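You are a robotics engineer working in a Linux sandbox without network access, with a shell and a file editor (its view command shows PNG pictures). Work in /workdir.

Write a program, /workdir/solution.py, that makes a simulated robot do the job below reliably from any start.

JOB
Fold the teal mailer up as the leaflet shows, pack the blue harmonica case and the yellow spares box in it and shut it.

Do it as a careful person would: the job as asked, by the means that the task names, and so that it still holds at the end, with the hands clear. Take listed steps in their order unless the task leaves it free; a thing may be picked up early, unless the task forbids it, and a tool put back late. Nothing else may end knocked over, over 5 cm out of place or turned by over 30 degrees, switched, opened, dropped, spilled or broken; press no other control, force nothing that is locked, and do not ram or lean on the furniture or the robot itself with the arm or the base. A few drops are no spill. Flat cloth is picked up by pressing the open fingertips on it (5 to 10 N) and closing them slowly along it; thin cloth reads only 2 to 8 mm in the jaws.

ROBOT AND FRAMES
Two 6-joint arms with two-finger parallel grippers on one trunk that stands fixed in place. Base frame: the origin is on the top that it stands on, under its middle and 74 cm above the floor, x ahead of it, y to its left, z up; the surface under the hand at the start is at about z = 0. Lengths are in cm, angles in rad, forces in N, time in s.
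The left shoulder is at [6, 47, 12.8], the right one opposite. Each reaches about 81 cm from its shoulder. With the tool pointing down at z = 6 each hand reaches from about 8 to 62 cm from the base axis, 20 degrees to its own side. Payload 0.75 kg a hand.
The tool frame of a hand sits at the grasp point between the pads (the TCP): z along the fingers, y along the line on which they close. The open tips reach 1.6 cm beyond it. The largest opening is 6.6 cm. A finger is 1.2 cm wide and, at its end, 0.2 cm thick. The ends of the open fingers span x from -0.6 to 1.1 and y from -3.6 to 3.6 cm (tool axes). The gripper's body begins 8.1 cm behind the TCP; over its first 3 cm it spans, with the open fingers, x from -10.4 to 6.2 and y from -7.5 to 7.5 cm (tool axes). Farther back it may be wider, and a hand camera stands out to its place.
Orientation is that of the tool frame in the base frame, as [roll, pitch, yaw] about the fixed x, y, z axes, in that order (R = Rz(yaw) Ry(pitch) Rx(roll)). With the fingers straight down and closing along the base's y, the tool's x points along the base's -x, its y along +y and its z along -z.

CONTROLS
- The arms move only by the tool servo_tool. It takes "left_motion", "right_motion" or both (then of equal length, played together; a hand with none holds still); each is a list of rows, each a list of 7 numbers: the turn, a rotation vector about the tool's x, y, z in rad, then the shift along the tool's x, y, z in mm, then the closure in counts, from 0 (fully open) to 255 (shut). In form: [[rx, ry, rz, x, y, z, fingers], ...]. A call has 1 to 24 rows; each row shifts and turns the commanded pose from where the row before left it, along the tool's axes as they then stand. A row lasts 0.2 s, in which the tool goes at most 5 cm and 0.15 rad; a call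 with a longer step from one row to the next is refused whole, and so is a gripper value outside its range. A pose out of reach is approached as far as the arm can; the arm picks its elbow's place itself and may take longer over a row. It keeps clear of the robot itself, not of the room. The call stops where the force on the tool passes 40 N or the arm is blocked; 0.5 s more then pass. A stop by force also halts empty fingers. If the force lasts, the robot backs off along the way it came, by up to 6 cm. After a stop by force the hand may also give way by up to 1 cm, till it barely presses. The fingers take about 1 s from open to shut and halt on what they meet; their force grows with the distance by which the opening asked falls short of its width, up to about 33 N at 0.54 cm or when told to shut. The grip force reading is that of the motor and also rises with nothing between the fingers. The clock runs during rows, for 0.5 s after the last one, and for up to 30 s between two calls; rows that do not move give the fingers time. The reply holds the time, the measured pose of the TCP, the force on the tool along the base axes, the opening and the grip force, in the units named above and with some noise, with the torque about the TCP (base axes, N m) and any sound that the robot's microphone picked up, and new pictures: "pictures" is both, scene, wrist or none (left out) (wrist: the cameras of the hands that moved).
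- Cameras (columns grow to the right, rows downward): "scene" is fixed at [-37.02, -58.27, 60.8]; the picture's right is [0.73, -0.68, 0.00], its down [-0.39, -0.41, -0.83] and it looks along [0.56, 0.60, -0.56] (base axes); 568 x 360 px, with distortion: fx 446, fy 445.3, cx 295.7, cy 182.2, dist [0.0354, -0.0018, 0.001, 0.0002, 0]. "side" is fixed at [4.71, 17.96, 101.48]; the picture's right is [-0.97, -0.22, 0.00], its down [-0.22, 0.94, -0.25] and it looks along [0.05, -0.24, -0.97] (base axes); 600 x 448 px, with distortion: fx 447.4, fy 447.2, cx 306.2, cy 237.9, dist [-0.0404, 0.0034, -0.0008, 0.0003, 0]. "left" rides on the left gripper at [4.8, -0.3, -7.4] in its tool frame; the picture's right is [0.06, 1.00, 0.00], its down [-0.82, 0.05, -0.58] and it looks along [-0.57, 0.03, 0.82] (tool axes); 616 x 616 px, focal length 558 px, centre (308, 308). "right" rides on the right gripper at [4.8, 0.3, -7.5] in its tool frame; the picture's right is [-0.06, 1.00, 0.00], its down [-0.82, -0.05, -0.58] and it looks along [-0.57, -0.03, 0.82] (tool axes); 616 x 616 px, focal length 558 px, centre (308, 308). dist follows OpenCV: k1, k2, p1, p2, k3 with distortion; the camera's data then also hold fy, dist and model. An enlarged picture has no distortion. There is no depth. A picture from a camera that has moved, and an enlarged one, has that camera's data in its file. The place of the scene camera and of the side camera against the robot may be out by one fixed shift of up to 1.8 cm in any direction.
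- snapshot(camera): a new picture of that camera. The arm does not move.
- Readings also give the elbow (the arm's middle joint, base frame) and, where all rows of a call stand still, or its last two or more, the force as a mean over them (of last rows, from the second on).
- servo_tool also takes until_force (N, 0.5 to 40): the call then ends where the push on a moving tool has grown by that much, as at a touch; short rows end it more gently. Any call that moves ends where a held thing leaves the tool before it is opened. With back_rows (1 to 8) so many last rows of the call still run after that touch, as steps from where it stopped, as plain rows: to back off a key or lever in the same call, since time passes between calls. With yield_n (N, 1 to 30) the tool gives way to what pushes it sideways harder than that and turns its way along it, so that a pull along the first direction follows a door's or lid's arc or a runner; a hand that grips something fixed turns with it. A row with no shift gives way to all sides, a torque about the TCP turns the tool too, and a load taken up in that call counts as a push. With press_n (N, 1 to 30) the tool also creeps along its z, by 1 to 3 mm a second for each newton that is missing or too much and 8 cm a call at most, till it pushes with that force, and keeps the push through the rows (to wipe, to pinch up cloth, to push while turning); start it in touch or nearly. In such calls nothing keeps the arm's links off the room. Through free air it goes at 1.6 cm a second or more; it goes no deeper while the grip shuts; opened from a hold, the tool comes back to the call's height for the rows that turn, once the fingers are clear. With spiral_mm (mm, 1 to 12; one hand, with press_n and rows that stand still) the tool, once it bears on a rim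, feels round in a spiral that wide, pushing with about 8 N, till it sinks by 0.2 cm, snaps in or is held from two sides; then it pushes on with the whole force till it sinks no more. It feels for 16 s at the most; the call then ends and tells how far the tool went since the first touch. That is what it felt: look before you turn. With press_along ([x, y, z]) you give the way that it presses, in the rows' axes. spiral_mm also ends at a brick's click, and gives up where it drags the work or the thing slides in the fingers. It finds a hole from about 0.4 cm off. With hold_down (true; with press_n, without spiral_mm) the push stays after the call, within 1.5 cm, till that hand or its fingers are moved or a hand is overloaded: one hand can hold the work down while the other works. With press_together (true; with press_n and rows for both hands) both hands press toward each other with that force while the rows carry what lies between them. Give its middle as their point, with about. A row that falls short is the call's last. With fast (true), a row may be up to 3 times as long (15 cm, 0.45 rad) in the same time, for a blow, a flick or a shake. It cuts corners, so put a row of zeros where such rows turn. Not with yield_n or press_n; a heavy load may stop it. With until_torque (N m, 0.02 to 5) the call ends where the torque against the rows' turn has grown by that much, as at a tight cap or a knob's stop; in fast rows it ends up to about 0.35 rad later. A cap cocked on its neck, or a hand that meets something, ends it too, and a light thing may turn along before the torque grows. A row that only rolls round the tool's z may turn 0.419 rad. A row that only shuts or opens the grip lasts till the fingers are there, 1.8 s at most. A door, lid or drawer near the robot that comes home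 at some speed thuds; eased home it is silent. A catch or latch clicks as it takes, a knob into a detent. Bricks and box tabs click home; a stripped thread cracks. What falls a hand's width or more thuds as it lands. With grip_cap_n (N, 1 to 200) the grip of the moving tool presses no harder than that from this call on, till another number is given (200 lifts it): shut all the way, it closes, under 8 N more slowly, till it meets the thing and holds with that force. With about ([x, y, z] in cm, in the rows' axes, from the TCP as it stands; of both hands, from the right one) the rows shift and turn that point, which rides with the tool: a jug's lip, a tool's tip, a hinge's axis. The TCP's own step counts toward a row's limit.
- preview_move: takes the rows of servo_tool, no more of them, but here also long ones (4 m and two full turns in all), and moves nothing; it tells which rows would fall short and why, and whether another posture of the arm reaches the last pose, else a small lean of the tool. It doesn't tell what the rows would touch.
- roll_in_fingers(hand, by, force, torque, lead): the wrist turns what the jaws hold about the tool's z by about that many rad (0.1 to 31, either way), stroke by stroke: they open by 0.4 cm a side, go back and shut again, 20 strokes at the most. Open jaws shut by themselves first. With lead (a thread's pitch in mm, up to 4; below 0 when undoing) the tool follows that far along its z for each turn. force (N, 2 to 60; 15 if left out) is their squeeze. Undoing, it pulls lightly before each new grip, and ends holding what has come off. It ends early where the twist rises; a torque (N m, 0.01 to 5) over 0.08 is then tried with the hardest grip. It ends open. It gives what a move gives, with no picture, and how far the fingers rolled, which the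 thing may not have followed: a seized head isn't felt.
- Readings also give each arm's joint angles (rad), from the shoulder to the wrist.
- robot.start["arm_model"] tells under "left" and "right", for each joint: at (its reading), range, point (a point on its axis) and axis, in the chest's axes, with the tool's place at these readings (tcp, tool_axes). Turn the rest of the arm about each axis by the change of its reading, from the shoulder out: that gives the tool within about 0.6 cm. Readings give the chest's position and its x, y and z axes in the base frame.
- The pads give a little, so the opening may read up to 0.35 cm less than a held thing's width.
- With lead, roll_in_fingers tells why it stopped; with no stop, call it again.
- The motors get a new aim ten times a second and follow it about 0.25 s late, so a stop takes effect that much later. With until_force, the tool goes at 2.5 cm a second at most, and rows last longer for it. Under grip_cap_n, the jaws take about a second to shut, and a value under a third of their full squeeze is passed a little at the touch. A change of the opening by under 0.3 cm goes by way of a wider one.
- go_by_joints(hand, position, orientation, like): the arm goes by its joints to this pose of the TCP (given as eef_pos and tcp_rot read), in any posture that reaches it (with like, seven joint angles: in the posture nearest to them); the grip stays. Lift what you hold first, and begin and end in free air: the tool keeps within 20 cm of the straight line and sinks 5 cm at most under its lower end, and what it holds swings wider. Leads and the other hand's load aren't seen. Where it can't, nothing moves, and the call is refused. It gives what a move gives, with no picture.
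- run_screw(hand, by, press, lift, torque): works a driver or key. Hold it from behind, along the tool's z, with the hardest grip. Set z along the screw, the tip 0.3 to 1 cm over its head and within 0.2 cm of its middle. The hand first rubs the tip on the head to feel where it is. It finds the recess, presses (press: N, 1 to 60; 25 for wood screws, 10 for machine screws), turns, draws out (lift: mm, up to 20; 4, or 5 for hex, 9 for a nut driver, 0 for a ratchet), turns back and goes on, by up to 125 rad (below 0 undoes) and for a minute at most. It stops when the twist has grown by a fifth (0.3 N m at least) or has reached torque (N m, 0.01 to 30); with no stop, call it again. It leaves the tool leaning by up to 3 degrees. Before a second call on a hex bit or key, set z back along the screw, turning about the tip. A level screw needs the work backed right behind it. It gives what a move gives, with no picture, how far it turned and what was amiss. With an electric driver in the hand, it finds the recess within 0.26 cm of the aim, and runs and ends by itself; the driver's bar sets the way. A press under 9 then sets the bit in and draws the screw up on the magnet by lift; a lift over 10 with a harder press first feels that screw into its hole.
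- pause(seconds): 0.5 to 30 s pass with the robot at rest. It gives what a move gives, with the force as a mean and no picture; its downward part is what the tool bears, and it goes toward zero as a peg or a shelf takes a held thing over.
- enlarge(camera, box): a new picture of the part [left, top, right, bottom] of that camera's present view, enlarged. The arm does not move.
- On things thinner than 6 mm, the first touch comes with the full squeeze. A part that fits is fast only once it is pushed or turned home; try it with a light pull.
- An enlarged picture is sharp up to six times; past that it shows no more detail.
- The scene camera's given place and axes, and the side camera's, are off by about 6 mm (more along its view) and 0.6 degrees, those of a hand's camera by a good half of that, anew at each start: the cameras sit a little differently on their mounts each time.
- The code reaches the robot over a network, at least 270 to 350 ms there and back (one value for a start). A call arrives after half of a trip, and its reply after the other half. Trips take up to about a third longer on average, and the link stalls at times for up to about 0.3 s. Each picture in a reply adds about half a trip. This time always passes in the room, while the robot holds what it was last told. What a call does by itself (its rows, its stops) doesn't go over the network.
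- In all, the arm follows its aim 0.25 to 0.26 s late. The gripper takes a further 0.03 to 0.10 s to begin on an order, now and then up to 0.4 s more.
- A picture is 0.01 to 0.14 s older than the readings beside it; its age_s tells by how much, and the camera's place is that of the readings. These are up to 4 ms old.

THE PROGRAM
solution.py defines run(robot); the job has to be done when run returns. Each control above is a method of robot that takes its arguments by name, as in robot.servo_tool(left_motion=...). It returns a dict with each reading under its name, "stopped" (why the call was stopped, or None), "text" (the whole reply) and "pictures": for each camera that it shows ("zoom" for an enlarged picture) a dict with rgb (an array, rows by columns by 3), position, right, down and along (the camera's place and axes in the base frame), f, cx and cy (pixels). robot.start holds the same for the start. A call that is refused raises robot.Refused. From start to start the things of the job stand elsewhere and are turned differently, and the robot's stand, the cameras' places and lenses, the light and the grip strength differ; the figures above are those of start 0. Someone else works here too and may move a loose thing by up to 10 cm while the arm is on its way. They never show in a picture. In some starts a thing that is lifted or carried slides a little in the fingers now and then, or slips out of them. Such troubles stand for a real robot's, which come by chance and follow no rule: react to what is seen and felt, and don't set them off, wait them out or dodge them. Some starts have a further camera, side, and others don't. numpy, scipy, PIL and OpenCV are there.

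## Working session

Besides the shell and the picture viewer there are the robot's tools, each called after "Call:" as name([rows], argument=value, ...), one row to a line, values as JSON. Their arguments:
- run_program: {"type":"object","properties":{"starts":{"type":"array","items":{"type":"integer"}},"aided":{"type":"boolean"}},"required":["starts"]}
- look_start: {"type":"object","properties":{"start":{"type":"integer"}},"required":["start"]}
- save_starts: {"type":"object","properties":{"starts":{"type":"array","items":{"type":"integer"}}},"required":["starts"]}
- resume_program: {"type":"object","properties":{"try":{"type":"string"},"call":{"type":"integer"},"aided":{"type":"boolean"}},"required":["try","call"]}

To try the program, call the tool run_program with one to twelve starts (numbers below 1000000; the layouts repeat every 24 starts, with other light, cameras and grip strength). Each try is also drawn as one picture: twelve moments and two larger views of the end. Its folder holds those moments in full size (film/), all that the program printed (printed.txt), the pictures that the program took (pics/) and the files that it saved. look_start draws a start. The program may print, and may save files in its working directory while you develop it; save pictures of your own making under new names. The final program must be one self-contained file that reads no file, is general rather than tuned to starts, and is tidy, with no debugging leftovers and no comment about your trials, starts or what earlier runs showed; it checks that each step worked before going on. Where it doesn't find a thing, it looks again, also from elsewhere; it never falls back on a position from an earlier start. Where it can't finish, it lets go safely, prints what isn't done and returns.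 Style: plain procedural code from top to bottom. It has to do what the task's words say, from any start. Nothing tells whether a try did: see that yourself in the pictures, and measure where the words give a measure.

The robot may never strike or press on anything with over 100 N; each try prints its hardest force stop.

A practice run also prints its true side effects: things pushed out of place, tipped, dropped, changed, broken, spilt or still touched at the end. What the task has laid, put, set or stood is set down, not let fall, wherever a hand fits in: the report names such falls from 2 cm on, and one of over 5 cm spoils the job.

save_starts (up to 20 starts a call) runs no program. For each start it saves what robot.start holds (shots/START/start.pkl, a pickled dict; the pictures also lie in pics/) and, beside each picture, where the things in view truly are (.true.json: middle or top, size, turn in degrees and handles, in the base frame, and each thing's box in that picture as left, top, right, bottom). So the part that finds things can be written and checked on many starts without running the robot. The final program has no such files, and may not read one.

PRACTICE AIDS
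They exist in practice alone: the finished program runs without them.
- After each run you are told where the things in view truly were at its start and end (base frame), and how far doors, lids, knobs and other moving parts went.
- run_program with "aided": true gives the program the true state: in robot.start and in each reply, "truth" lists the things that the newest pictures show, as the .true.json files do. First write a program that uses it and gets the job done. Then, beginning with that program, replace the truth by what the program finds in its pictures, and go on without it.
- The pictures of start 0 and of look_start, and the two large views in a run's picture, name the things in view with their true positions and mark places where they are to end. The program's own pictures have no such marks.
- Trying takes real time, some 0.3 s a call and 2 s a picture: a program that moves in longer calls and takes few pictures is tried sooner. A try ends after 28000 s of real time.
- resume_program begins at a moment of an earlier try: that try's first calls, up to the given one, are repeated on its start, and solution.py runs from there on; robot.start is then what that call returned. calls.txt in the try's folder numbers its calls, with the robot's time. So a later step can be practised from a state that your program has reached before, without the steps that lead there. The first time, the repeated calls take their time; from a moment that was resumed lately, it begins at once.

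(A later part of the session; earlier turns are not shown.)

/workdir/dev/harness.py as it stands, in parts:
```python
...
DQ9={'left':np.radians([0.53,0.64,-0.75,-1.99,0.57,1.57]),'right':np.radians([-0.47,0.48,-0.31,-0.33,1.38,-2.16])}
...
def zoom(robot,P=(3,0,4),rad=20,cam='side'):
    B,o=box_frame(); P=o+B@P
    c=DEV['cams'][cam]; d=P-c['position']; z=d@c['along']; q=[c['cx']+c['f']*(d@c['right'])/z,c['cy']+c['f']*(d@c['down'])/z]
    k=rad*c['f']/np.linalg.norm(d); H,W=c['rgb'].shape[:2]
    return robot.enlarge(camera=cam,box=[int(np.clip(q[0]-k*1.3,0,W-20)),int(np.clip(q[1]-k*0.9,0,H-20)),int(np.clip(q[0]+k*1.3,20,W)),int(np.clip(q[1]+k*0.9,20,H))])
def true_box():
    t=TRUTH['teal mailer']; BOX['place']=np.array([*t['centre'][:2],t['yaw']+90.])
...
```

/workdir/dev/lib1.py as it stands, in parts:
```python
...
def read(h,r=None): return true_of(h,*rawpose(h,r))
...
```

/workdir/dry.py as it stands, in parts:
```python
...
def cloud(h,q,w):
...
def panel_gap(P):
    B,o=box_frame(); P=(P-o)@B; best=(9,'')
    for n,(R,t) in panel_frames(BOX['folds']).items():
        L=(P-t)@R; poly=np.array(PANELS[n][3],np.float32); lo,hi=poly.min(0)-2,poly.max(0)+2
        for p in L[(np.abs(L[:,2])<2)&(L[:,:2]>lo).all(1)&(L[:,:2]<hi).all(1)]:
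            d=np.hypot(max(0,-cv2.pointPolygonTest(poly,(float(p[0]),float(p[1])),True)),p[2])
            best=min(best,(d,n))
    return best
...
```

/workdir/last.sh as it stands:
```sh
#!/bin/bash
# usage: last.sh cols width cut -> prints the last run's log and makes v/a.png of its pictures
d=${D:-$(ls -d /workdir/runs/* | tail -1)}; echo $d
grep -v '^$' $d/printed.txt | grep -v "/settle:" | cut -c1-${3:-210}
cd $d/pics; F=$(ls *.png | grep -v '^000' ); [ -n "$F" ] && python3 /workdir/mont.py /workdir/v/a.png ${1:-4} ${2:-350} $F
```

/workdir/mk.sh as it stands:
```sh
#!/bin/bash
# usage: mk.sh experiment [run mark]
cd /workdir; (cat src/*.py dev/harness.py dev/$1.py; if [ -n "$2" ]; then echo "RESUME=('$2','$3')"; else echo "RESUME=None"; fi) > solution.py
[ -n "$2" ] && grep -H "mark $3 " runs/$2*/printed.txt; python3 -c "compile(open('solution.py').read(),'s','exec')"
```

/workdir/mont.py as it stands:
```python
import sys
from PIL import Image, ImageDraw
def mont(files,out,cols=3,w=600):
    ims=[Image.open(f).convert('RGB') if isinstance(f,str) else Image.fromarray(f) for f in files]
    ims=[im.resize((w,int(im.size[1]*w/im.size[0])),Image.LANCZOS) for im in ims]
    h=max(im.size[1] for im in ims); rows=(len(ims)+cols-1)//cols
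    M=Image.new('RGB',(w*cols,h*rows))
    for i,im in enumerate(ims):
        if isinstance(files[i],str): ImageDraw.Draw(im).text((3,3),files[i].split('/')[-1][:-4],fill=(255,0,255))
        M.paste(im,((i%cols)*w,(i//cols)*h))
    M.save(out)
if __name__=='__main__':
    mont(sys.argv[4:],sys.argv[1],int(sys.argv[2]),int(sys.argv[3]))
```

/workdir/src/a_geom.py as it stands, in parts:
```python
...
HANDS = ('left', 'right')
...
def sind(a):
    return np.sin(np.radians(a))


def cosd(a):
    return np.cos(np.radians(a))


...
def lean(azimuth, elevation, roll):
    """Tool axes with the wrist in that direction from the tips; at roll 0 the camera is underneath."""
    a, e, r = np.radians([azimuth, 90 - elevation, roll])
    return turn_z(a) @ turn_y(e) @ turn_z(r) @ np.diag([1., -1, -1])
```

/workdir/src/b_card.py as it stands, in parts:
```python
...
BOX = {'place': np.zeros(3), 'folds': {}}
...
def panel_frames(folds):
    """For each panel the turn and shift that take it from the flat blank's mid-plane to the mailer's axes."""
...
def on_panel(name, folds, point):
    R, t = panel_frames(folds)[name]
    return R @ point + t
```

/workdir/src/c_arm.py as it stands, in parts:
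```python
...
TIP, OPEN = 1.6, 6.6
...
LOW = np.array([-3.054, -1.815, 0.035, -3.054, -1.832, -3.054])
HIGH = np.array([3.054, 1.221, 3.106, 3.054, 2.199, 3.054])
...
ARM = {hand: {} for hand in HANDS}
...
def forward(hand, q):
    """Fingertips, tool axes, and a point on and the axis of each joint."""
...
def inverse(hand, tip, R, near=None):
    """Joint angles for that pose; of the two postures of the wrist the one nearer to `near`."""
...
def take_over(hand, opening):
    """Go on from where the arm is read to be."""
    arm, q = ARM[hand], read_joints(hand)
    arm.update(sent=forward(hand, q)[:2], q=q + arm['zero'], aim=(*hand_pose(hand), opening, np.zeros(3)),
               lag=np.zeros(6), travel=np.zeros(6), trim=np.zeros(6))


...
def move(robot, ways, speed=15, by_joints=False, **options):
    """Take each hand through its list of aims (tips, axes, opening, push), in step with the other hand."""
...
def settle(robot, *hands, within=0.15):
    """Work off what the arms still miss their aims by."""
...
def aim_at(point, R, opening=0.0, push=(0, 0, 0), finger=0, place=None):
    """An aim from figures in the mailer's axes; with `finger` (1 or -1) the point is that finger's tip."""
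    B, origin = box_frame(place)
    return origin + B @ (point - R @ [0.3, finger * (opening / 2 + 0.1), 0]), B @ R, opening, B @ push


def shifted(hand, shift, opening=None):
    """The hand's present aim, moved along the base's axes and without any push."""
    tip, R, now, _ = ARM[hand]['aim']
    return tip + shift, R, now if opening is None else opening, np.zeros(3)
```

```bash
cd /workdir; cat > dev/e6.py <<'E'
def V(*a): return np.array(a,float)
def travel(robot,goals,**kw): return move(robot,{h:g if isinstance(g,list) else [g] for h,g in goals.items()},by_joints=True,speed=20,**kw)
def hold(robot,h,uv,R,force=11):
    move(robot,{h:[aim_at(V(*uv,1.3),R,OPEN)]}); settle(robot,h,within=0.3)
    move(robot,{h:[aim_at(V(*uv,0.35),R,OPEN),aim_at(V(*uv,0.35),R,OPEN,V(0,0,-force))]},speed=3)
def pry(robot,h,hinge,az,r,el,roll,upto=45):
    out=V(cosd(az),sind(az),0); up=V(0,0,1); H=V(*hinge,0.12); R=lean(az,el,roll)
    move(robot,{h:[aim_at(H+out*(r+0.8)+up,R)]}); settle(robot,h,within=0.2)
    arc=lambda a,r,F:aim_at(H+r*(out*cosd(a)+up*sind(a)),R,push=-F*(out*cosd(a)+up*sind(a)))
    move(robot,{h:[aim_at(H+out*(r+0.8),R,push=-2*up),aim_at(H+out*(r+0.05),R,push=-7*out-up)]+[arc(a,r+0.05,7) for a in range(3,upto+1,3)]},speed=2)
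    zoom(robot,H+out*r,12)
    move(robot,{h:[arc(upto,r+0.9,0),arc(upto/2,r+1.2,0)]},speed=5)
def setup(robot):
    true_box()
    for h in HANDS: ARM[h]['zero']=DQ9[h]; take_over(h,OPEN)
    Rh=lean(-90,80,0)
    travel(robot,{'left':aim_at(V(9,17,8),lean(90,65,90)),'right':aim_at(V(0,0,8),Rh,OPEN)})
    hold(robot,'right',(0,0),Rh)
    BOX['place']=V(9,-16,0)
    move(robot,{'right':[aim_at(V(0,0,0.35),Rh,OPEN,V(0,0,-11))]},speed=5); zoom(robot); true_box()
def back_up(robot):
    pry(robot,'left',(9,10),90,5.2,65,90,54); zoom(robot,(9,14,1),12)
    R1=lean(90,45,90); f=-np.sign(R1[2,1])
    def ear(bw,e,phi,w=0,f=0,out=0):
        folds={'back':bw,'left back ear':e}; fl=lean(90-phi,0,90); R=panel_frames(folds)['left back ear'][0]@fl
        return aim_at(on_panel('left back ear',folds,V(9,12.8,-0.25*abs(f)))-out*R[:,2],R,w,finger=f)
    move(robot,{'left':[aim_at(V(9,16.3,0.3),R1,3.5,finger=f)]},speed=6); settle(robot,'left')
    move(robot,{'left':[aim_at(V(9,14.2,0.35),R1,3.5,finger=f),aim_at(V(9,13.2,1.5),R1,3.5,finger=f),ear(0,50,0,3.5,f),ear(0,55,40,3.5,f)]},speed=3); zoom(robot,(9,14,1),12)
    move(robot,{'left':[ear(0,55,40,w,f) for w in (2.5,1.5,0.6)]+[ear(0,55,40)]*3},speed=3); zoom(robot,(9,14,1),12)
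    move(robot,{'left':[ear(b,55-b/3,40) for b in range(5,61,5)]},speed=4); zoom(robot); BOX['folds']['back']=60
def back_over(robot):
    def ear(bw,e,phi,w=0,f=0,out=0):
        folds={'back':bw,'left back ear':e}; fl=lean(90-phi,0,90); R=panel_frames(folds)['left back ear'][0]@fl
        return aim_at(on_panel('left back ear',folds,V(9,12.8,-0.25*abs(f)))-out*R[:,2],R,w,finger=f)
    Rp=lean(-58,30,0)
    back=lambda a,v=-8.3,off=0.45:aim_at(on_panel('back',{'back':a},V(11.8,v,-off)),Rp)
    move(robot,{'right':[shifted('right',V(0,0,2))]})
    travel(robot,{'right':[aim_at(V(2,-8,6),lean(-90,70,0)),aim_at(V(7,-17,7),lean(-75,60,0)),back(50,-17)]})
    move(robot,{'right':[back(50)]},speed=8); settle(robot,'right'); move(robot,{'right':[back(58)]},speed=5); zoom(robot)
    move(robot,{'left':[ear(60,35,40,2)]*3+[ear(60,35,40,2,out=6)]},speed=6)
    Rh=lean(90,60,0)
    travel(robot,{'left':aim_at(V(0,21.5,5),Rh,OPEN)}); hold(robot,'left',(0,21.5),Rh); zoom(robot)
    move(robot,{'right':[back(a) for a in (70,80)]},speed=5); BOX['folds']['back']=80
    BOX['place']=V(21,-17,0)
    move(robot,{'left':[aim_at(V(0,21.5,0.35),Rh,OPEN,V(0,0,-11))],'right':[back(80)]},speed=5); zoom(robot); true_box()
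    move(robot,{'right':[back(a) for a in range(90,131,10)]},speed=5); zoom(robot)
    move(robot,{'right':[back(a) for a in range(120,49,-10)]},speed=5); zoom(robot)
    move(robot,{'right':[back(a) for a in range(60,161,10)]},speed=5); zoom(robot)
    move(robot,{'right':[back(a) for a in range(150,59,-10)]},speed=5); zoom(robot)
STEPS=[setup,back_up,back_over]
E
./mk.sh e6; python3 dry.py 9 -v
```

```text
t=4 setup/travel:357 lq[ 64 13 104 17 43 51] rq[ 78 -5 122 2 53 -10] 
t=5 setup/hold:359 rq[ 78 3 128 2 39 -10] 
t=7 setup/hold:360 rq[ 78 4 129 3 37 -11] 
t=8 setup:375 rq[ 84 1 134 2 35 -8] 
=== mark setup at call 5
t=10 back_up/pry:363 lq[ 72 20 107 15 30 60] 
t=15 back_up/pry:365 lq[73 21 98 12 37 65] 
t=17 back_up/pry:367 lq[ 72 19 105 14 33 62] 
t=19 back_up:382 lq[ 69 18 120 97 15 -22] l -jump -0.62 @4/4; l goods 1.10 rail@4/4
t=23 back_up:383 lq[59 41 78 56 70 21] l q5 0.24 @6/17; l goods 1.11 rail@1/17
t=25 back_up:384 lq[58 40 82 57 69 18] 
t=29 back_up:385 lq[ 78 18 111 19 13 17] arms 2.75 rail@11/12; l q5 0.23 @12/12
=== mark back_up at call 17
t=30 back_over:392 rq[ 84 -2 132 2 40 -7] arms 2.55 rail@1/1
t=34 back_over/travel:357 rq[ -4 5 147 45 78 -157] r -elbow -2.71 @9/16; r base -0.21 rail@9/16
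t=36 back_over:394 rq[ 17 7 145 62 71 -150] r -elbow -2.56 @1/6; r card 0.13 rail-right wing@6/6
t=37 back_over:394 rq[ 17 4 146 62 71 -149] r card 0.13 rail-right wing@1/1
t=39 back_over:395 lq[ 77 6 117 15 18 21] l q5 0.23 @1/8
t=42 back_over/travel:357 lq[ 84 3 125 7 22 -12] l mast 2.07 finger@8/8
t=43 back_over/hold:359 lq[ 84 8 128 11 15 -15] l mast 1.95 finger@1/2
t=45 back_over/hold:360 lq[ 84 10 128 13 13 -17] l q5 0.22 @2/3; l mast 1.95 finger@1/3
t=46 back_over:398 rq[ 19 -1 150 63 71 -148] r -elbow -2.61 @4/4; r card 0.01 rail-right wing@1/4
t=50 back_over:400 lq[ 65 15 119 35 22 -55] rq[ 11 15 126 55 79 -143] l q5 0.23 @1/13; l mast 2.40 finger@1/13; r -elbow -2.58 @1/13; r card 0.00 rail-right wing@10/13
t=53 back_over:401 rq[ 13 10 137 58 75 -148] r card 0.01 body-right wing@10/10
t=57 back_over:402 rq[ 10 21 120 55 80 -143] r card 0.07 rail-right wing@2/16
t=62 back_over:403 rq[ 13 13 141 60 71 -154] r card 0.01 body-right wing@16/22
t=67 back_over:404 rq[ 10 19 122 55 80 -143] r card 0.01 body-right wing@6/20
=== mark back_over at call 38
```

```bash
cd /workdir; cat >> dry.py <<'E'
def clear(h,a,fingers=False):
    q=inverse(h,*a[:2]); C=cloud(h,q,a[2]); P=np.vstack([v for k,v in C.items() if k!='finger']); T=np.vstack([v for k,v in C.items() if k not in('finger','fore')])
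    Q=P[(P[:,1]>11)&(P[:,0]<30)]; L=P[(P[:,2]<28)&(P[:,1]<18)&(P[:,1]>-44)]
    return dict(table=P[:,2].min(),goods=Q[:,2].min()-3.2 if len(Q) else 9,mast=(np.hypot(P[:,0],P[:,1])-np.where(P[:,2]<9,5,2.2)).min()-1.5,
      base=(np.hypot(T[:,0]-6,np.abs(T[:,1])-47)-np.where(T[:,2]<3,10.5,7)).min()-1.5,leaf=(40+0.55*L[:,2]-L[:,0]).min() if len(L) else 9,card=panel_gap(T)[0],
      q5=(abs(q[4])-0.1)*10,lim=np.minimum(q-LOW,HIGH-q).min()*10,elbow=(2.8-q[2])*10,reach=9-100*np.linalg.norm(forward(h,q)[0]-a[0]))
def worst(*ds): return min((round(float(v),1),k) for d in ds for k,v in d.items())
E
cat > /tmp/s.py <<'E'
import sys; sys.path.insert(0,'/workdir')
from dry import *
res=[]
for az in (-80,-70,-60,-50,-40):
 for el in (20,30,40):
  for roll in (-90,-60,-30,0,30,60,90):
    ds=[]
    for x,bw in ((9,58),(9,80),(21,80),(21,110),(21,135),(21,160)):
        BOX['place']=V(x,-16,0); BOX['folds']={'back':bw}
        ds.append(clear('right',aim_at(on_panel('back',BOX['folds'],V(11.8,-8.3,-0.45)),lean(az,el,roll))))
    res.append((worst(*ds),az,el,roll,[worst(d) for d in ds]))
for r in sorted(res)[::-1][:8]: print(r)
print()
for r in sorted(res,key=lambda r:min(r[4][:3]))[::-1][:8]: print(r)
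E
time python3 /tmp/s.py
```

```text
((0.3, 'card'), -40, 30, -60, [(0.3, 'card'), (0.3, 'card'), (0.3, 'card'), (4.2, 'table'), (2.9, 'table'), (0.8, 'table')])
((0.2, 'card'), -40, 30, 0, [(0.2, 'card'), (1.4, 'card'), (1.4, 'card'), (5.1, 'lim'), (4.1, 'table'), (1.9, 'table')])
((0.1, 'card'), -40, 40, 60, [(0.1, 'card'), (0.9, 'card'), (0.9, 'card'), (2.7, 'lim'), (3.1, 'lim'), (2.8, 'table')])
((0.1, 'card'), -40, 40, 0, [(0.1, 'card'), (0.2, 'card'), (0.2, 'card'), (6.1, 'lim'), (5.7, 'lim'), (3.7, 'table')])
((0.1, 'card'), -40, 40, -60, [(0.1, 'card'), (0.1, 'card'), (0.1, 'card'), (6.3, 'table'), (5.0, 'table'), (2.8, 'table')])
((0.1, 'card'), -40, 30, 90, [(0.1, 'card'), (0.8, 'card'), (0.8, 'card'), (4.2, 'table'), (2.9, 'table'), (0.8, 'table')])
((0.1, 'card'), -40, 30, 60, [(0.1, 'card'), (1.9, 'card'), (1.9, 'card'), (3.7, 'lim'), (2.9, 'table'), (0.8, 'table')])
((0.1, 'card'), -50, 40, 0, [(0.2, 'card'), (0.1, 'card'), (0.1, 'card'), (2.0, 'card'), (4.8, 'elbow'), (3.7, 'table')])

((0.0, 'card'), -50, 20, 0, [(0.6, 'card'), (1.9, 'card'), (1.3, 'leaf'), (3.5, 'table'), (2.2, 'table'), (0.0, 'card')])
((0.0, 'card'), -60, 20, 0, [(0.4, 'card'), (1.3, 'card'), (1.3, 'card'), (3.5, 'table'), (2.2, 'table'), (0.0, 'card')])
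((0.0, 'card'), -70, 20, -30, [(0.4, 'card'), (0.5, 'card'), (0.5, 'card'), (1.2, 'card'), (2.3, 'table'), (0.0, 'card')])
((0.3, 'card'), -40, 30, -60, [(0.3, 'card'), (0.3, 'card'), (0.3, 'card'), (4.2, 'table'), (2.9, 'table'), (0.8, 'table')])
((0.0, 'card'), -60, 20, -30, [(0.3, 'card'), (0.4, 'card'), (0.4, 'card'), (2.4, 'card'), (2.3, 'table'), (0.0, 'card')])
((0.2, 'card'), -40, 30, 0, [(0.2, 'card'), (1.4, 'card'), (1.4, 'card'), (5.1, 'lim'), (4.1, 'table'), (1.9, 'table')])
((-1.2, 'table'), -50, 20, 90, [(0.2, 'card'), (1.0, 'card'), (1.0, 'card'), (2.2, 'table'), (0.9, 'table'), (-1.2, 'table')])
((0.0, 'card'), -50, 20, -30, [(0.2, 'card'), (0.7, 'card'), (0.7, 'card'), (3.6, 'table'), (2.3, 'table'), (0.0, 'card')])
real	0m1.575s
user	0m1.691s
sys	0m0.064s
```

```bash
cd /workdir; cat > /tmp/s.py <<'E'
import sys; sys.path.insert(0,'/workdir')
from dry import *
for x,bw,u in ((9,58,12.5),(9,58,15),(9,70,12.5),(21,70,12.5),(9,85,12.5),(21,85,12.5),(21,110,12.5)):
  res=[]
  for az in (-90,-80,-70,-60,-50,-40,-30):
   for el in (0,10,20,30,40):
    for roll in (-60,-30,0,30,60,90):
        BOX['place']=V(x,-16,0); BOX['folds']={'back':bw}
        res.append((*worst(clear('right',aim_at(on_panel('back',BOX['folds'],V(u,-8.3,-0.45)),lean(az,el,roll)))),az,el,roll))
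  print(x,bw,u,*sorted(res)[::-1][:6])
E
time python3 /tmp/s.py
```

```text
9 58 12.5 (1.5, 'card', -60, 10, 30) (1.4, 'table', -30, 10, 0) (1.4, 'table', -40, 10, 0) (1.4, 'table', -50, 10, 0) (1.4, 'lim', -50, 10, 30) (1.3, 'card', -30, 20, 0)
9 58 15 (3.5, 'lim', -30, 10, 0) (2.4, 'card', -30, 10, -30) (2.1, 'table', -30, 10, 90) (2.1, 'table', -30, 10, 60) (2.1, 'table', -30, 10, -60) (2.1, 'table', -40, 10, 60)
9 70 12.5 (2.5, 'table', -30, 20, 60) (2.5, 'table', -40, 20, 60) (2.2, 'table', -30, 10, -30) (2.1, 'table', -30, 10, 0) (2.1, 'table', -40, 10, 0) (2.1, 'lim', -50, 10, 0)
21 70 12.5 (1.8, 'card', -90, 10, -30) (1.7, 'card', -70, 10, 0) (1.7, 'card', -90, 10, 0) (1.6, 'card', -80, 10, 0) (1.4, 'leaf', -50, 20, 60) (1.3, 'card', -80, 10, -30)
9 85 12.5 (4.7, 'lim', -30, 30, 0) (4.4, 'table', -30, 20, -30) (4.1, 'lim', -30, 30, 60) (3.6, 'lim', -30, 20, 0) (3.6, 'lim', -40, 20, 0) (3.0, 'table', -30, 20, 90)
21 85 12.5 (3.0, 'table', -50, 20, 60) (3.0, 'table', -60, 20, 60) (2.8, 'card', -40, 30, 60) (2.6, 'leaf', -60, 10, 0) (2.3, 'card', -50, 20, 0) (2.2, 'card', -50, 30, 60)
21 110 12.5 (7.0, 'lim', -30, 40, -30) (6.9, 'table', -30, 40, 90) (6.9, 'table', -30, 40, -60) (6.8, 'elbow', -40, 40, -30) (6.8, 'elbow', -40, 40, -60) (6.6, 'elbow', -40, 40, 90)
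real	0m3.305s
user	0m3.475s
sys	0m0.028s
```

```bash
cd /workdir; python3 - <<'E'
s=open('dev/e6.py').read()
s=s.replace("ear(b,55-b/3,40) for b in range(5,61,5)]},speed=4); zoom(robot); BOX['folds']['back']=60","ear(b,55-b/6.5,40) for b in range(5,66,5)]},speed=4); zoom(robot); BOX['folds']['back']=65")
s=s.replace("ear(60,35,40","ear(65,45,40")
s=s.replace("""    Rp=lean(-58,30,0)
    back=lambda a,v=-8.3,off=0.45:aim_at(on_panel('back',{'back':a},V(11.8,v,-off)),Rp)
    move(robot,{'right':[shifted('right',V(0,0,2))]})
    travel(robot,{'right':[aim_at(V(2,-8,6),lean(-90,70,0)),aim_at(V(7,-17,7),lean(-75,60,0)),back(50,-17)]})
    move(robot,{'right':[back(50)]},speed=8); settle(robot,'right'); move(robot,{'right':[back(58)]},speed=5); zoom(robot)
""","""    back=lambda a,v=-8.3,off=0.45:aim_at(on_panel('back',{'back':a},V(12.3,v,-off)),lean(np.interp(a,[65,85,130],[-50,-55,-45]),np.interp(a,[65,85,130],[15,20,38]),0))
    travel(robot,{'right':[aim_at(V(9,-19,7),lean(-60,40,0)),back(65,-17,1.6)]})
    move(robot,{'right':[back(65,off=1.6)]},speed=8); settle(robot,'right'); move(robot,{'right':[back(65)]},speed=5); zoom(robot)
""")
s=s.replace("""    move(robot,{'left':[ear(b,55""","""    move(robot,{'right':[shifted('right',V(0,0,2))]}); travel(robot,{'right':aim_at(V(12,-19,7),lean(-60,60,0))})
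    move(robot,{'left':[ear(b,55""")
s=s.replace("(70,80)]},speed=5); BOX['folds']['back']=80","(75,85)]},speed=5); BOX['folds']['back']=85").replace("back(80)","back(85)").replace("range(120,49,-10)","range(120,59,-10)").replace("range(60,161,10)","range(70,161,10)").replace("range(150,59,-10)","range(150,69,-10)")
s=s.replace("V(0,21.5,","V(1,21.5,").replace("(0,21.5)","(1,21.5)").replace("Rh=lean(90,60,0)","Rh=lean(90,63,0)")
open('dev/e6.py','w').write(s)
E
./mk.sh e6; python3 dry.py 9
```

```text
=== mark setup at call 5
t=19 back_up:382  l -jump -0.62 @4/4; l goods 1.10 rail@4/4
t=23 back_up:383  l q5 0.24 @6/17; l goods 1.11 rail@1/17
t=33 back_up:386  l mast 2.43 cam@13/13
=== mark back_up at call 19
t=35 back_over/travel:357  r -elbow -2.60 @4/9; r base 1.95 rail@4/9
t=41 back_over:394  l mast 2.11 rail@8/8
t=44 back_over/travel:357  l mast 2.04 rail@1/9
t=45 back_over/hold:359  l mast 2.23 finger@2/2
t=47 back_over/hold:360  l mast 2.23 finger@1/3
t=49 back_over:397  r card 0.05 rail-right wing@4/4; r -elbow -2.59 @4/4
t=52 back_over:399  l mast 2.75 finger@1/13; r -elbow -2.56 @1/13; r card 0.01 rail-right wing@6/13
t=55 back_over:400  r card 0.01 rail-right wing@5/9
t=58 back_over:401  r card 0.01 rail-right wing@4/14; r leaflet -2.46 body@14/14
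t=63 back_over:402  r leaflet -1.47 body@1/20; r card 0.01 rail-right wing@10/20
t=68 back_over:403  r card 0.01 rail-right wing@10/18; r leaflet -0.47 body@18/18
=== mark back_over at call 39
```

Call:
run_program(starts=[9], aided=true)

```text
start 9: the program ran to its end; ended at 86 s after 46 calls; force stops 0; side effects: harp mailer left inner is still touched; picture: runs/011_start9/film.png
truly, at the start (base frame, cm): teal mailer middle [12.3, -14.1, 0.2], turned -93.0 degrees; blue harmonica case middle [12.8, 26.3, 1.8], turned -109.0 degrees; teal mailer inside top [12.7, -14.2, 0.3], turned -93.0 degrees; yellow spares box middle [6.0, 28.7, 1.3], turned -109.0 degrees; teal mailer left lid wing middle [31.2, -3.1, 0.2], turned to 0.0 degrees (shut 90.0, open 0.0); teal mailer lid middle [30.7, -15.0, 0.2], turned to -0.0 degrees (shut 90.0, open 0.0); teal mailer tuck flap middle [39.5, -15.5, 0.2], turned to -0.0 degrees (shut 90.0, open 0.0); teal mailer left back ear middle [22.0, -2.1, 0.2], turned to 0.0 degrees (shut 90.0, open 0.0); mailer leaflet middle [55.9, -16.1, 13.3], turned -106.0 degrees; teal mailer back wall middle [21.6, -14.6, 0.2], turned to -0.0 degrees (shut 90.0, open 0.0); teal mailer right lid wing middle [30.1, -26.9, 0.2], turned to 0.0 degrees (shut 90.0, open 0.0); teal mailer left outer wall middle [13.0, -0.2, 0.2], turned to -0.0 degrees (shut 90.0, open 0.0); teal mailer right back ear middle [20.8, -27.1, 0.2], turned to 0.0 degrees (shut 90.0, open 0.0); teal mailer left wall top middle [13.2, 3.8, 0.2], turned to 0.0 degrees (shut 90.0, open 0.0); teal mailer left inner wall middle [13.4, 7.7, 0.2], turned to 0.0 degrees (shut 90.0, open 0.0); red patch lead middle [41.2, 24.2, 0.3]
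truly, at the end (base frame, cm): teal mailer middle [15.5, -18.6, 0.2], turned -101.0 degrees; blue harmonica case middle [12.8, 26.3, 1.8], turned -109.0 degrees; teal mailer inside top [15.9, -18.7, 0.3], turned -101.0 degrees; yellow spares box middle [6.0, 28.7, 1.3], turned -109.0 degrees; teal mailer left inner wall middle [19.8, 2.9, 0.2], turned to 0.2 degrees (shut 90.0, open 0.0); teal mailer left wall top middle [19.1, -1.0, 0.2], turned to -0.2 degrees (shut 90.0, open 0.0); teal mailer right back ear middle [22.0, -32.7, 0.2], turned to 0.0 degrees (shut 90.0, open 0.0); teal mailer left outer wall middle [18.3, -4.9, 0.2], turned to -0.0 degrees (shut 90.0, open 0.0); teal mailer back wall middle [24.6, -20.4, 0.2], turned to 0.0 degrees (shut 90.0, open 0.0); teal mailer right lid wing middle [31.2, -33.9, 0.2], turned to 0.0 degrees (shut 90.0, open 0.0); teal mailer right outer wall middle [12.8, -32.3, 0.2], turned to 0.0 degrees (shut 90.0, open 0.0); teal mailer left back ear middle [27.0, -8.1, 0.2], turned to 0.2 degrees (shut 90.0, open 0.0); teal mailer lid middle [33.6, -22.2, 0.2], turned to 0.0 degrees (shut 90.0, open 0.0); teal mailer right wall top middle [12.0, -36.2, 0.2], turned to 0.0 degrees (shut 90.0, open 0.0); teal mailer left front ear middle [9.0, -4.5, 0.2], turned to 0.0 degrees (shut 90.0, open 0.0); teal mailer right inner wall middle [11.2, -40.1, 0.2], turned to 0.0 degrees (shut 90.0, open 0.0)
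truly, parts that move: teal mailer left lid wing turns from 90 (shut) to 0 (open) degrees: 0 at the start, 0 to 0 on the way, 0 at the end; teal mailer lid turns from 90 (shut) to 0 (open) degrees: -0 at the start, -0 to -0 on the way, 0 at the end; teal mailer tuck flap turns from 90 (shut) to 0 (open) degrees: -0 at the start, -0 to -0 on the way, -0 at the end; teal mailer left back ear turns from 90 (shut) to 0 (open) degrees: 0 at the start, 0 to 0.2 on the way, 0.2 at the end; teal mailer back wall turns from 90 (shut) to 0 (open) degrees: -0 at the start, -0 to -0 on the way, 0 at the end; teal mailer right lid wing turns from 90 (shut) to 0 (open) degrees: 0 at the start, 0 to 0 on the way, 0 at the end; teal mailer left outer wall turns from 90 (shut) to 0 (open) degrees: -0 at the start, -0 to 0.1 on the way, -0 at the end; teal mailer right back ear turns from 90 (shut) to 0 (open) degrees: 0 at the start, 0 to 0 on the way, 0 at the end
```

```bash
cd /workdir; ./last.sh
```

```text
/workdir/runs/011_start9
1 t=3.5 setup/travel:357 | l 9.0 17.2 7.7 e -0 2 -3 F 3 -3 6 w 0.00 | r 0.2 -0.1 8.1 e 2 -1 1 F 3 14 0 w 6.61 
2 t=5.0 setup/hold:359 | r 0.1 -0.2 1.3 e 1 -2 -0 F 0 2 7 w 6.61 
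3 t=6.4 setup/hold:360 | r 0.0 -0.1 0.4 e 0 -1 0 F 3 -2 30 w 6.58 
4 t=8.2 setup:375 | r 0.5 0.1 0.4 e 5 1 1 F 6 13 9 w 6.50 
5 t=None setup/zoom:336 side box[9.9, -15.5, 0.2] yaw-1
=== mark setup at call 5
6 t=10.1 back_up/pry:363 | l 9.0 16.1 0.9 e -0 1 -2 F 3 -3 6 w 0.00 
10 t=19.5 back_up/pry:365 | l 8.8 13.2 3.4 e -2 1 -10 F -4 14 -2 w 0.00 
11 t=None pry/zoom:336 side box[9.9, -15.6, 0.2] yaw-1
12 t=21.7 back_up/pry:367 | l 9.0 15.7 3.0 e 0 -0 -0 F 4 -16 -4 w 0.00 
13 t=None back_up/zoom:336 side box[9.8, -15.6, 0.2] yaw-1
14 t=23.8 back_up:382 | l 9.1 15.2 1.5 e 1 3 -1 F 1 -1 4 w 3.50 
18 t=31.9 back_up:383 | l 9.0 10.2 3.1 e -0 -1 -2 F -11 14 2 w 3.50 
19 t=None back_up/zoom:336 side box[9.4, -16.6, 0.2] yaw-7
20 t=34.4 back_up:384 | l 8.9 11.5 2.1 e -1 -1 -3 F 12 -17 -5 w 0.00 
21 t=None back_up/zoom:336 side box[9.4, -16.6, 0.2] yaw-7
22 t=36.0 back_up:385 | r -0.7 -0.6 2.4 e 2 -1 0 F 1 1 -9 w 6.61 
23 t=38.9 back_up/travel:357 | r 12.0 -18.6 7.0 e 0 4 0 F -2 -0 3 w 0.00 
24 t=42.4 back_up:386 | l 5.4 12.0 4.1 e 1 1 1 F 2 -16 -3 w 0.00 
25 t=None back_up/zoom:336 side box[9.4, -16.6, 0.2] yaw-7
=== mark back_up at call 25
26 t=45.7 back_over/travel:357 | r 10.1 -16.8 5.5 e 2 2 -0 F -9 0 5 w 0.00 
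27 t=47.8 back_over:393 | r 10.0 -8.2 5.6 e 1 0 1 F -8 -3 7 w 0.00 
29 t=50.4 back_over:393 | r 9.1 -8.2 5.9 e 2 1 -1 F 10 1 -10 w 0.00 
30 t=None back_over/zoom:336 side box[9.4, -16.6, 0.2] yaw-7
31 t=54.6 back_over:394 | l 3.9 15.2 9.0 e -0 -0 1 F 3 -14 -4 w 1.99 
32 t=57.3 back_over/travel:357 | l 1.0 21.4 5.4 e -0 -1 4 F 2 -14 -2 w 6.55 
33 t=58.5 back_over/hold:359 | l 1.1 21.7 1.4 e 1 2 1 F 0 -3 7 w 6.55 
34 t=60.0 back_over/hold:360 | l 1.1 21.6 0.5 e 1 1 1 F -3 9 23 w 6.55 
35 t=None back_over/zoom:336 side box[9.4, -16.8, 0.2] yaw-7
36 t=62.2 back_over:397 | r 6.8 -8.4 6.9 e 1 -1 1 F 10 2 -10 w 0.00 
37 t=65.5 back_over:399 | l -0.1 21.2 0.5 e -11 -3 2 F -14 12 17 w 6.44 | r 6.5 -8.2 6.8 e -1 1 1 F -11 0 4 w 0.00 
38 t=None back_over/zoom:336 side box[15.4, -18.6, 0.2] yaw-11
39 t=70.3 back_over:400 | r 1.8 -8.4 5.7 e 1 -1 2 F 11 2 -7 w 0.00 
40 t=None back_over/zoom:336 side box[15.5, -18.6, 0.2] yaw-11
41 t=74.5 back_over:401 | r 9.4 -8.1 5.6 e 0 1 -1 F -8 1 4 w 0.00 
42 t=None back_over/zoom:336 side box[15.5, -18.6, 0.2] yaw-11
43 t=79.8 back_over:402 | r -0.1 -8.2 3.5 e 4 1 6 F 2 -1 8 w 0.00 right hand out of reach, approached as far as the arm can: row 20 (row 20: the arm would meet the robot's body; short by 0.6 cm and 0.0 rad)
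44 t=None back_over/zoom:336 side box[15.5, -18.6, 0.2] yaw-11
45 t=84.9 back_over:403 | r 8.4 -8.1 6.6 e 1 2 3 F -9 2 5 w 0.00 
46 t=None back_over/zoom:336 side box[15.5, -18.6, 0.2] yaw-11
=== mark back_over at call 46
```

View /workdir/v/a.png

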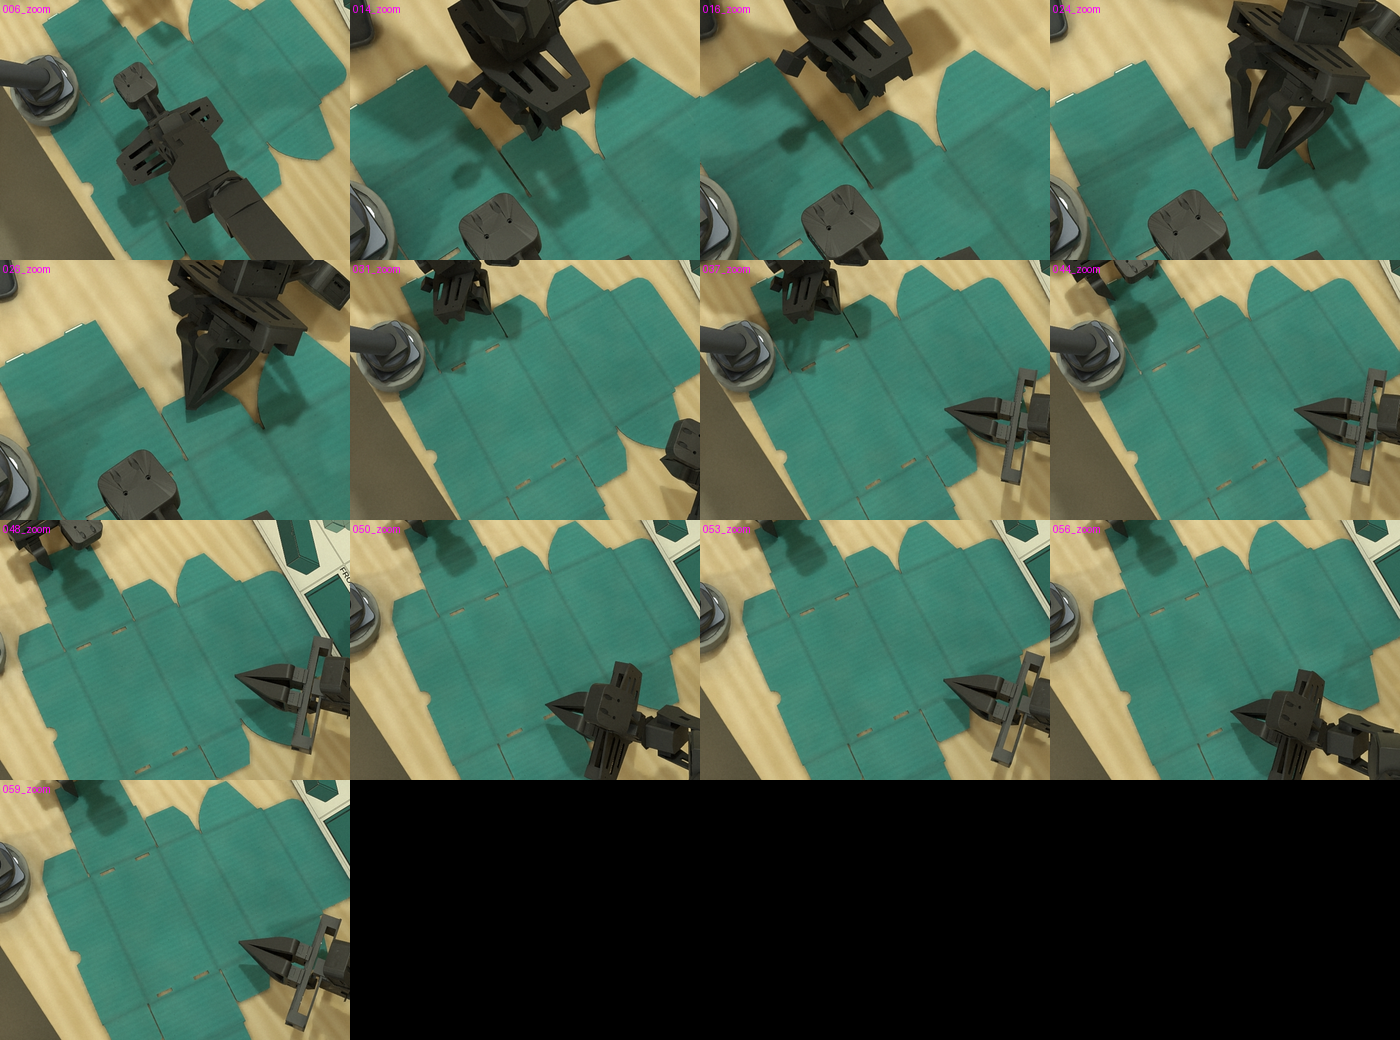

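```bash
cd /workdir; cat > dev/e7.py <<'E'
def V(*a): return np.array(a,float)
def travel(robot,goals,**kw): return move(robot,{h:g if isinstance(g,list) else [g] for h,g in goals.items()},by_joints=True,speed=20,**kw)
def hold(robot,h,uv,R,force=11):
    move(robot,{h:[aim_at(V(*uv,1.3),R,OPEN)]}); settle(robot,h,within=0.3)
    move(robot,{h:[aim_at(V(*uv,0.35),R,OPEN),aim_at(V(*uv,0.35),R,OPEN,V(0,0,-force))]},speed=3)
def pry(robot,h,hinge,az,r,el,roll,upto=45):
    out=V(cosd(az),sind(az),0); up=V(0,0,1); H=V(*hinge,0.12); R=lean(az,el,roll)
    travel(robot,{h:[aim_at(H+out*(r+0.8)+up*3,R),aim_at(H+out*(r+0.8)+up,R)]}); settle(robot,h,within=0.2)
    arc=lambda a,r,F:aim_at(H+r*(out*cosd(a)+up*sind(a)),R,push=-F*(out*cosd(a)+up*sind(a)))
    move(robot,{h:[aim_at(H+out*(r+0.8),R,push=-4*up)]},speed=3)
    move(robot,{h:[aim_at(H+out*(r+0.05),R,push=-7*out-2*up)]},speed=2)
    for a0,a1 in ((2,6),(9,15),(18,upto)): move(robot,{h:[arc(a,r+0.05,7) for a in range(a0,a1+1,2 if a0==2 else 3)]},speed=3)
    zoom(robot,H+out*r,12)
    move(robot,{h:[arc(upto,r+0.9,0)]},speed=5)
def setup(robot):
    true_box()
    for h in HANDS: ARM[h]['zero']=DQ9[h]; take_over(h,OPEN)
    Rh=lean(-90,80,0)
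    travel(robot,{'left':aim_at(V(9,17,8),lean(90,65,90)),'right':aim_at(V(9,-5,8),Rh,OPEN)})
    hold(robot,'right',(9,-5),Rh)
def tests(robot):
    pry(robot,'left',(9,10),90,5.2,65,90,54)
    pry(robot,'left',(19.4,9.2),90,6.35,85,90,54)
    pry(robot,'left',(0,18.3),90,7.1,55,90,54)
    zoom(robot,(5,10,0))
STEPS=[setup,tests]
E
./mk.sh e7; python3 dry.py 9
```

```text
=== mark setup at call 3
t=22 tests/pry:365  l leaflet 1.42 block@2/2
t=23 tests/pry:366  l leaflet 1.44 block@1/2
t=34 pry/travel:357  l q5 0.25 @11/11; l goods 1.15 rail@11/11
t=35 tests/pry:365  l q5 0.24 @2/2; l goods 0.15 rail@2/2
t=36 tests/pry:366  l q5 0.23 @2/2; l goods 0.15 rail@2/2
t=38 tests/pry:367  l q5 0.23 @1/3; l goods 0.40 rail@1/3
t=39 tests/pry:367  l q5 0.24 @1/3
=== mark tests at call 28
```

Call:
run_program(starts=[9], aided=true)

```text
start 9: the program ran to its end; ended at 52 s after 33 calls; force stops 0; side effects: harp mailer back is still touched; picture: runs/012_start9/film.png
truly, at the start (base frame, cm): teal mailer middle [12.3, -14.1, 0.2], turned -93.0 degrees; blue harmonica case middle [12.8, 26.3, 1.8], turned -109.0 degrees; teal mailer inside top [12.7, -14.2, 0.3], turned -93.0 degrees; yellow spares box middle [6.0, 28.7, 1.3], turned -109.0 degrees; teal mailer left lid wing middle [31.2, -3.1, 0.2], turned to 0.0 degrees (shut 90.0, open 0.0); teal mailer lid middle [30.7, -15.0, 0.2], turned to -0.0 degrees (shut 90.0, open 0.0); teal mailer tuck flap middle [39.5, -15.5, 0.2], turned to -0.0 degrees (shut 90.0, open 0.0); teal mailer left back ear middle [22.0, -2.1, 0.2], turned to 0.0 degrees (shut 90.0, open 0.0); mailer leaflet middle [55.9, -16.1, 13.3], turned -106.0 degrees; teal mailer back wall middle [21.6, -14.6, 0.2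], turned to -0.0 degrees (shut 90.0, open 0.0); teal mailer right lid wing middle [30.1, -26.9, 0.2], turned to 0.0 degrees (shut 90.0, open 0.0); teal mailer left outer wall middle [13.0, -0.2, 0.2], turned to -0.0 degrees (shut 90.0, open 0.0); teal mailer right back ear middle [20.8, -27.1, 0.2], turned to 0.0 degrees (shut 90.0, open 0.0); teal mailer left wall top middle [13.2, 3.8, 0.2], turned to 0.0 degrees (shut 90.0, open 0.0); teal mailer left inner wall middle [13.4, 7.7, 0.2], turned to 0.0 degrees (shut 90.0, open 0.0); red patch lead middle [41.2, 24.2, 0.3]
truly, at the end (base frame, cm): teal mailer middle [12.4, -14.1, 0.2], turned -93.0 degrees; blue harmonica case middle [12.8, 26.3, 1.8], turned -109.0 degrees; teal mailer inside top [12.8, -14.1, 0.3], turned -93.0 degrees; yellow spares box middle [6.0, 28.6, 1.3], turned -109.0 degrees; teal mailer back wall middle [21.7, -14.6, 0.2], turned to 0.0 degrees (shut 90.0, open 0.0); teal mailer right back ear middle [20.8, -27.1, 0.2], turned to 0.1 degrees (shut 90.0, open 0.0); teal mailer left inner wall middle [13.7, 7.8, 0.2], turned to -0.0 degrees (shut 90.0, open 0.0); teal mailer left wall top middle [13.4, 3.9, 0.2], turned to -0.0 degrees (shut 90.0, open 0.0); teal mailer lid middle [30.8, -15.2, 0.2], turned to 0.0 degrees (shut 90.0, open 0.0); teal mailer right lid wing middle [30.0, -27.1, 0.2], turned to 0.1 degrees (shut 90.0, open 0.0); teal mailer right outer wall middle [11.5, -28.0, 0.2], turned to 0.0 degrees (shut 90.0, open 0.0); teal mailer left outer wall middle [13.2, -0.1, 0.2], turned to 0.0 degrees (shut 90.0, open 0.0); teal mailer right wall top middle [11.3, -32.0, 0.2], turned to -0.0 degrees (shut 90.0, open 0.0); teal mailer left back ear middle [22.3, -2.1, 0.2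], turned to 1.0 degrees (shut 90.0, open 0.0); teal mailer left front ear middle [4.0, -1.0, 0.2], turned to -0.0 degrees (shut 90.0, open 0.0); teal mailer tuck flap middle [39.5, -15.7, 0.2], turned to -0.0 degrees (shut 90.0, open 0.0)
truly, parts that move: teal mailer left lid wing turns from 90 (shut) to 0 (open) degrees: 0 at the start, 0 to 10 on the way, 5.9 at the end; teal mailer lid turns from 90 (shut) to 0 (open) degrees: -0 at the start, -0 to -0 on the way, 0 at the end; teal mailer tuck flap turns from 90 (shut) to 0 (open) degrees: -0 at the start, -0 to -0 on the way, -0 at the end; teal mailer left back ear turns from 90 (shut) to 0 (open) degrees: 0 at the start, 0 to 3 on the way, 1 at the end; teal mailer back wall turns from 90 (shut) to 0 (open) degrees: -0 at the start, -0 to -0 on the way, 0 at the end; teal mailer right lid wing turns from 90 (shut) to 0 (open) degrees: 0 at the start, 0 to 0.1 on the way, 0.1 at the end; teal mailer left outer wall turns from 90 (shut) to 0 (open) degrees: -0 at the start, -0 to -0 on the way, 0 at the end; teal mailer right back ear turns from 90 (shut) to 0 (open) degrees: 0 at the start, 0 to 0.1 on the way, 0.1 at the end
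```

```bash
cd /workdir; ./last.sh
```

```text
/workdir/runs/012_start9
1 t=3.5 setup/travel:357 | l 9.0 17.2 7.7 e -0 2 -3 F 3 -3 6 w 0.00 | r 9.1 -5.1 8.2 e 1 -1 2 F 7 11 1 w 6.61 
2 t=5.0 setup/hold:359 | r 9.0 -5.1 1.3 e -0 -1 0 F 1 1 8 w 6.61 
3 t=6.4 setup/hold:360 | r 9.0 -5.1 0.3 e -0 -1 -0 F 0 -3 24 w 6.61 
=== mark setup at call 3
4 t=8.0 pry/travel:357 | l 8.9 16.1 0.9 e -1 1 -2 F 3 -4 6 w 0.00 
7 t=11.8 tests/pry:365 | l 9.2 16.3 -0.0 e 2 3 -1 F 1 -1 16 w 0.00 
8 t=13.2 tests/pry:366 | l 9.0 15.3 -0.0 e 0 1 -1 F -7 21 2 w 0.00 
9 t=14.8 tests/pry:367 | l 9.0 15.3 0.5 e -0 0 -2 F -0 2 -11 w 0.00 
10 t=16.2 tests/pry:367 | l 8.8 14.8 1.4 e -2 -2 -0 F -0 3 -9 w 0.00 
11 t=19.7 tests/pry:367 | l 8.7 13.3 3.5 e -3 3 -9 F -5 15 0 w 0.00 
12 t=None pry/zoom:336 side box[12.3, -14.1, 0.2] yaw-3
13 t=21.3 tests/pry:369 | l 9.0 13.6 4.8 e -0 1 -2 F 5 -14 -4 w 0.00 
14 t=23.2 pry/travel:357 | l 19.4 16.5 1.0 e -0 1 -1 F -1 1 5 w 0.00 
15 t=24.4 tests/pry:365 | l 19.4 16.5 -0.1 e 0 2 -2 F -1 1 10 w 0.00 
16 t=25.6 tests/pry:366 | l 19.4 15.8 -0.1 e -0 2 -2 F -12 29 1 w 0.00 
17 t=27.1 tests/pry:367 | l 19.5 15.7 0.2 e 1 2 -6 F 3 5 -8 w 0.00 
18 t=28.6 tests/pry:367 | l 19.5 15.6 1.0 e 1 2 -8 F 2 10 -9 w 0.00 
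19 t=32.1 tests/pry:367 | l 18.9 12.8 4.3 e -5 -2 -10 F -13 23 -3 w 0.00 
20 t=None pry/zoom:336 side box[12.4, -14.1, 0.2] yaw-3 LLW=6
21 t=33.6 tests/pry:369 | l 19.4 13.4 5.5 e -0 -0 -5 F 12 -23 -0 w 0.00 
22 t=36.8 pry/travel:357 | l 0.3 26.1 1.5 e 3 -1 3 F 3 -1 4 w 0.00 
26 t=41.9 tests/pry:365 | l 0.1 26.2 0.3 e 1 0 1 F 1 1 8 w 0.00 
27 t=43.3 tests/pry:366 | l 0.0 25.4 0.3 e 0 -1 2 F -1 15 6 w 0.00 
28 t=44.8 tests/pry:367 | l 0.1 25.1 1.6 e 1 -3 7 F 0 1 -5 w 0.00 
29 t=46.3 tests/pry:367 | l 0.1 25.0 2.6 e 1 -3 6 F -0 -0 -7 w 0.00 
30 t=49.7 tests/pry:367 | l -0.0 22.7 5.5 e -0 2 -4 F -3 11 -0 w 0.00 
31 t=None pry/zoom:336 side box[12.4, -14.1, 0.2] yaw-3
32 t=51.4 tests/pry:369 | l 0.1 23.1 7.0 e 1 1 4 F 2 -12 -4 w 0.00 
33 t=None tests/zoom:336 side box[12.4, -14.1, 0.2] yaw-3
=== mark tests at call 33
```

View /workdir/v/a.png

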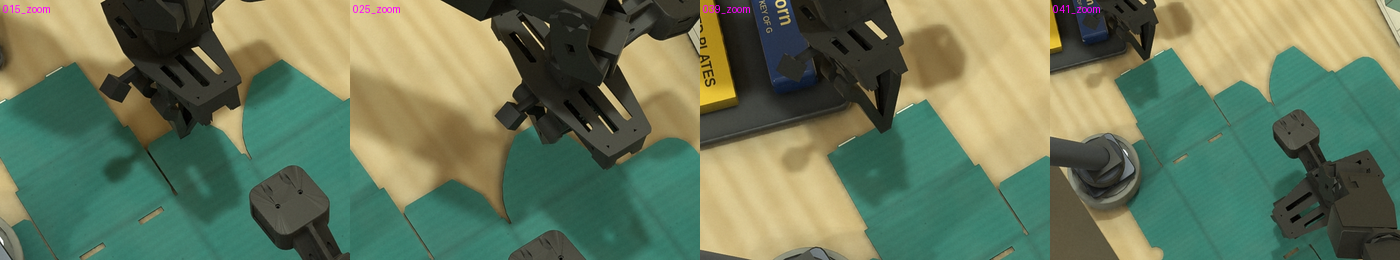

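```bash
cd /workdir; python3 - <<'E'
s=open('dev/e7.py').read()
a=s.index('def pry'); b=s.index('def setup')
s=s[:a]+'''def pry(robot,h,hinge,az,r,el,roll,upto=45,cap=4):
    out=V(cosd(az),sind(az),0); up=V(0,0,1); H=V(*hinge,0.05); R=lean(az,el,roll); f=-np.sign(R[2,1])
    def P(a,dr=0,dz=0,w=OPEN,F=0,wg=4.6):
        tip,RR,_,push=aim_at(H+(r+dr)*(out*cosd(a)+up*sind(a))+dz*up,R,wg,-F*up,f); return tip,RR,w,push
    travel(robot,{h:[P(0,0.7,3,5,wg=5),P(0,0.7,1,5,wg=5)]}); settle(robot,h,within=0.2)
    move(robot,{h:[P(0,0.7,0,5,5,5)]},speed=3)
    move(robot,{h:[P(0,0.1,0,5,5,3.8)]+[P(0,0.1,0,0,5,3.8)]*3},speed=3,grip_cap_n=cap)
    for a0,a1 in ((2,6),(9,15),(18,upto)): move(robot,{h:[P(a,0.1,0,0,0,3.8) for a in range(a0,a1+1,2 if a0==2 else 3)]},speed=3)
    zoom(robot,H+out*r,12)
    move(robot,{h:[P(upto,0.1,0,OPEN,0,3.8)]*3+[P(upto,1,0,OPEN,0,3.8)]},speed=5,grip_cap_n=200)
'''+s[b:]
s=s.replace("65,90,54)","65,90,45,4)").replace("85,90,54)","80,90,45,3)").replace("55,90,54)","75,90,45,6)")
open('dev/e7.py','w').write(s)
E
./mk.sh e7; python3 dry.py 9
```

```text
=== mark setup at call 3
t=23 tests/pry:367  l leaflet 1.49 block@1/4
=== mark tests at call 28
```

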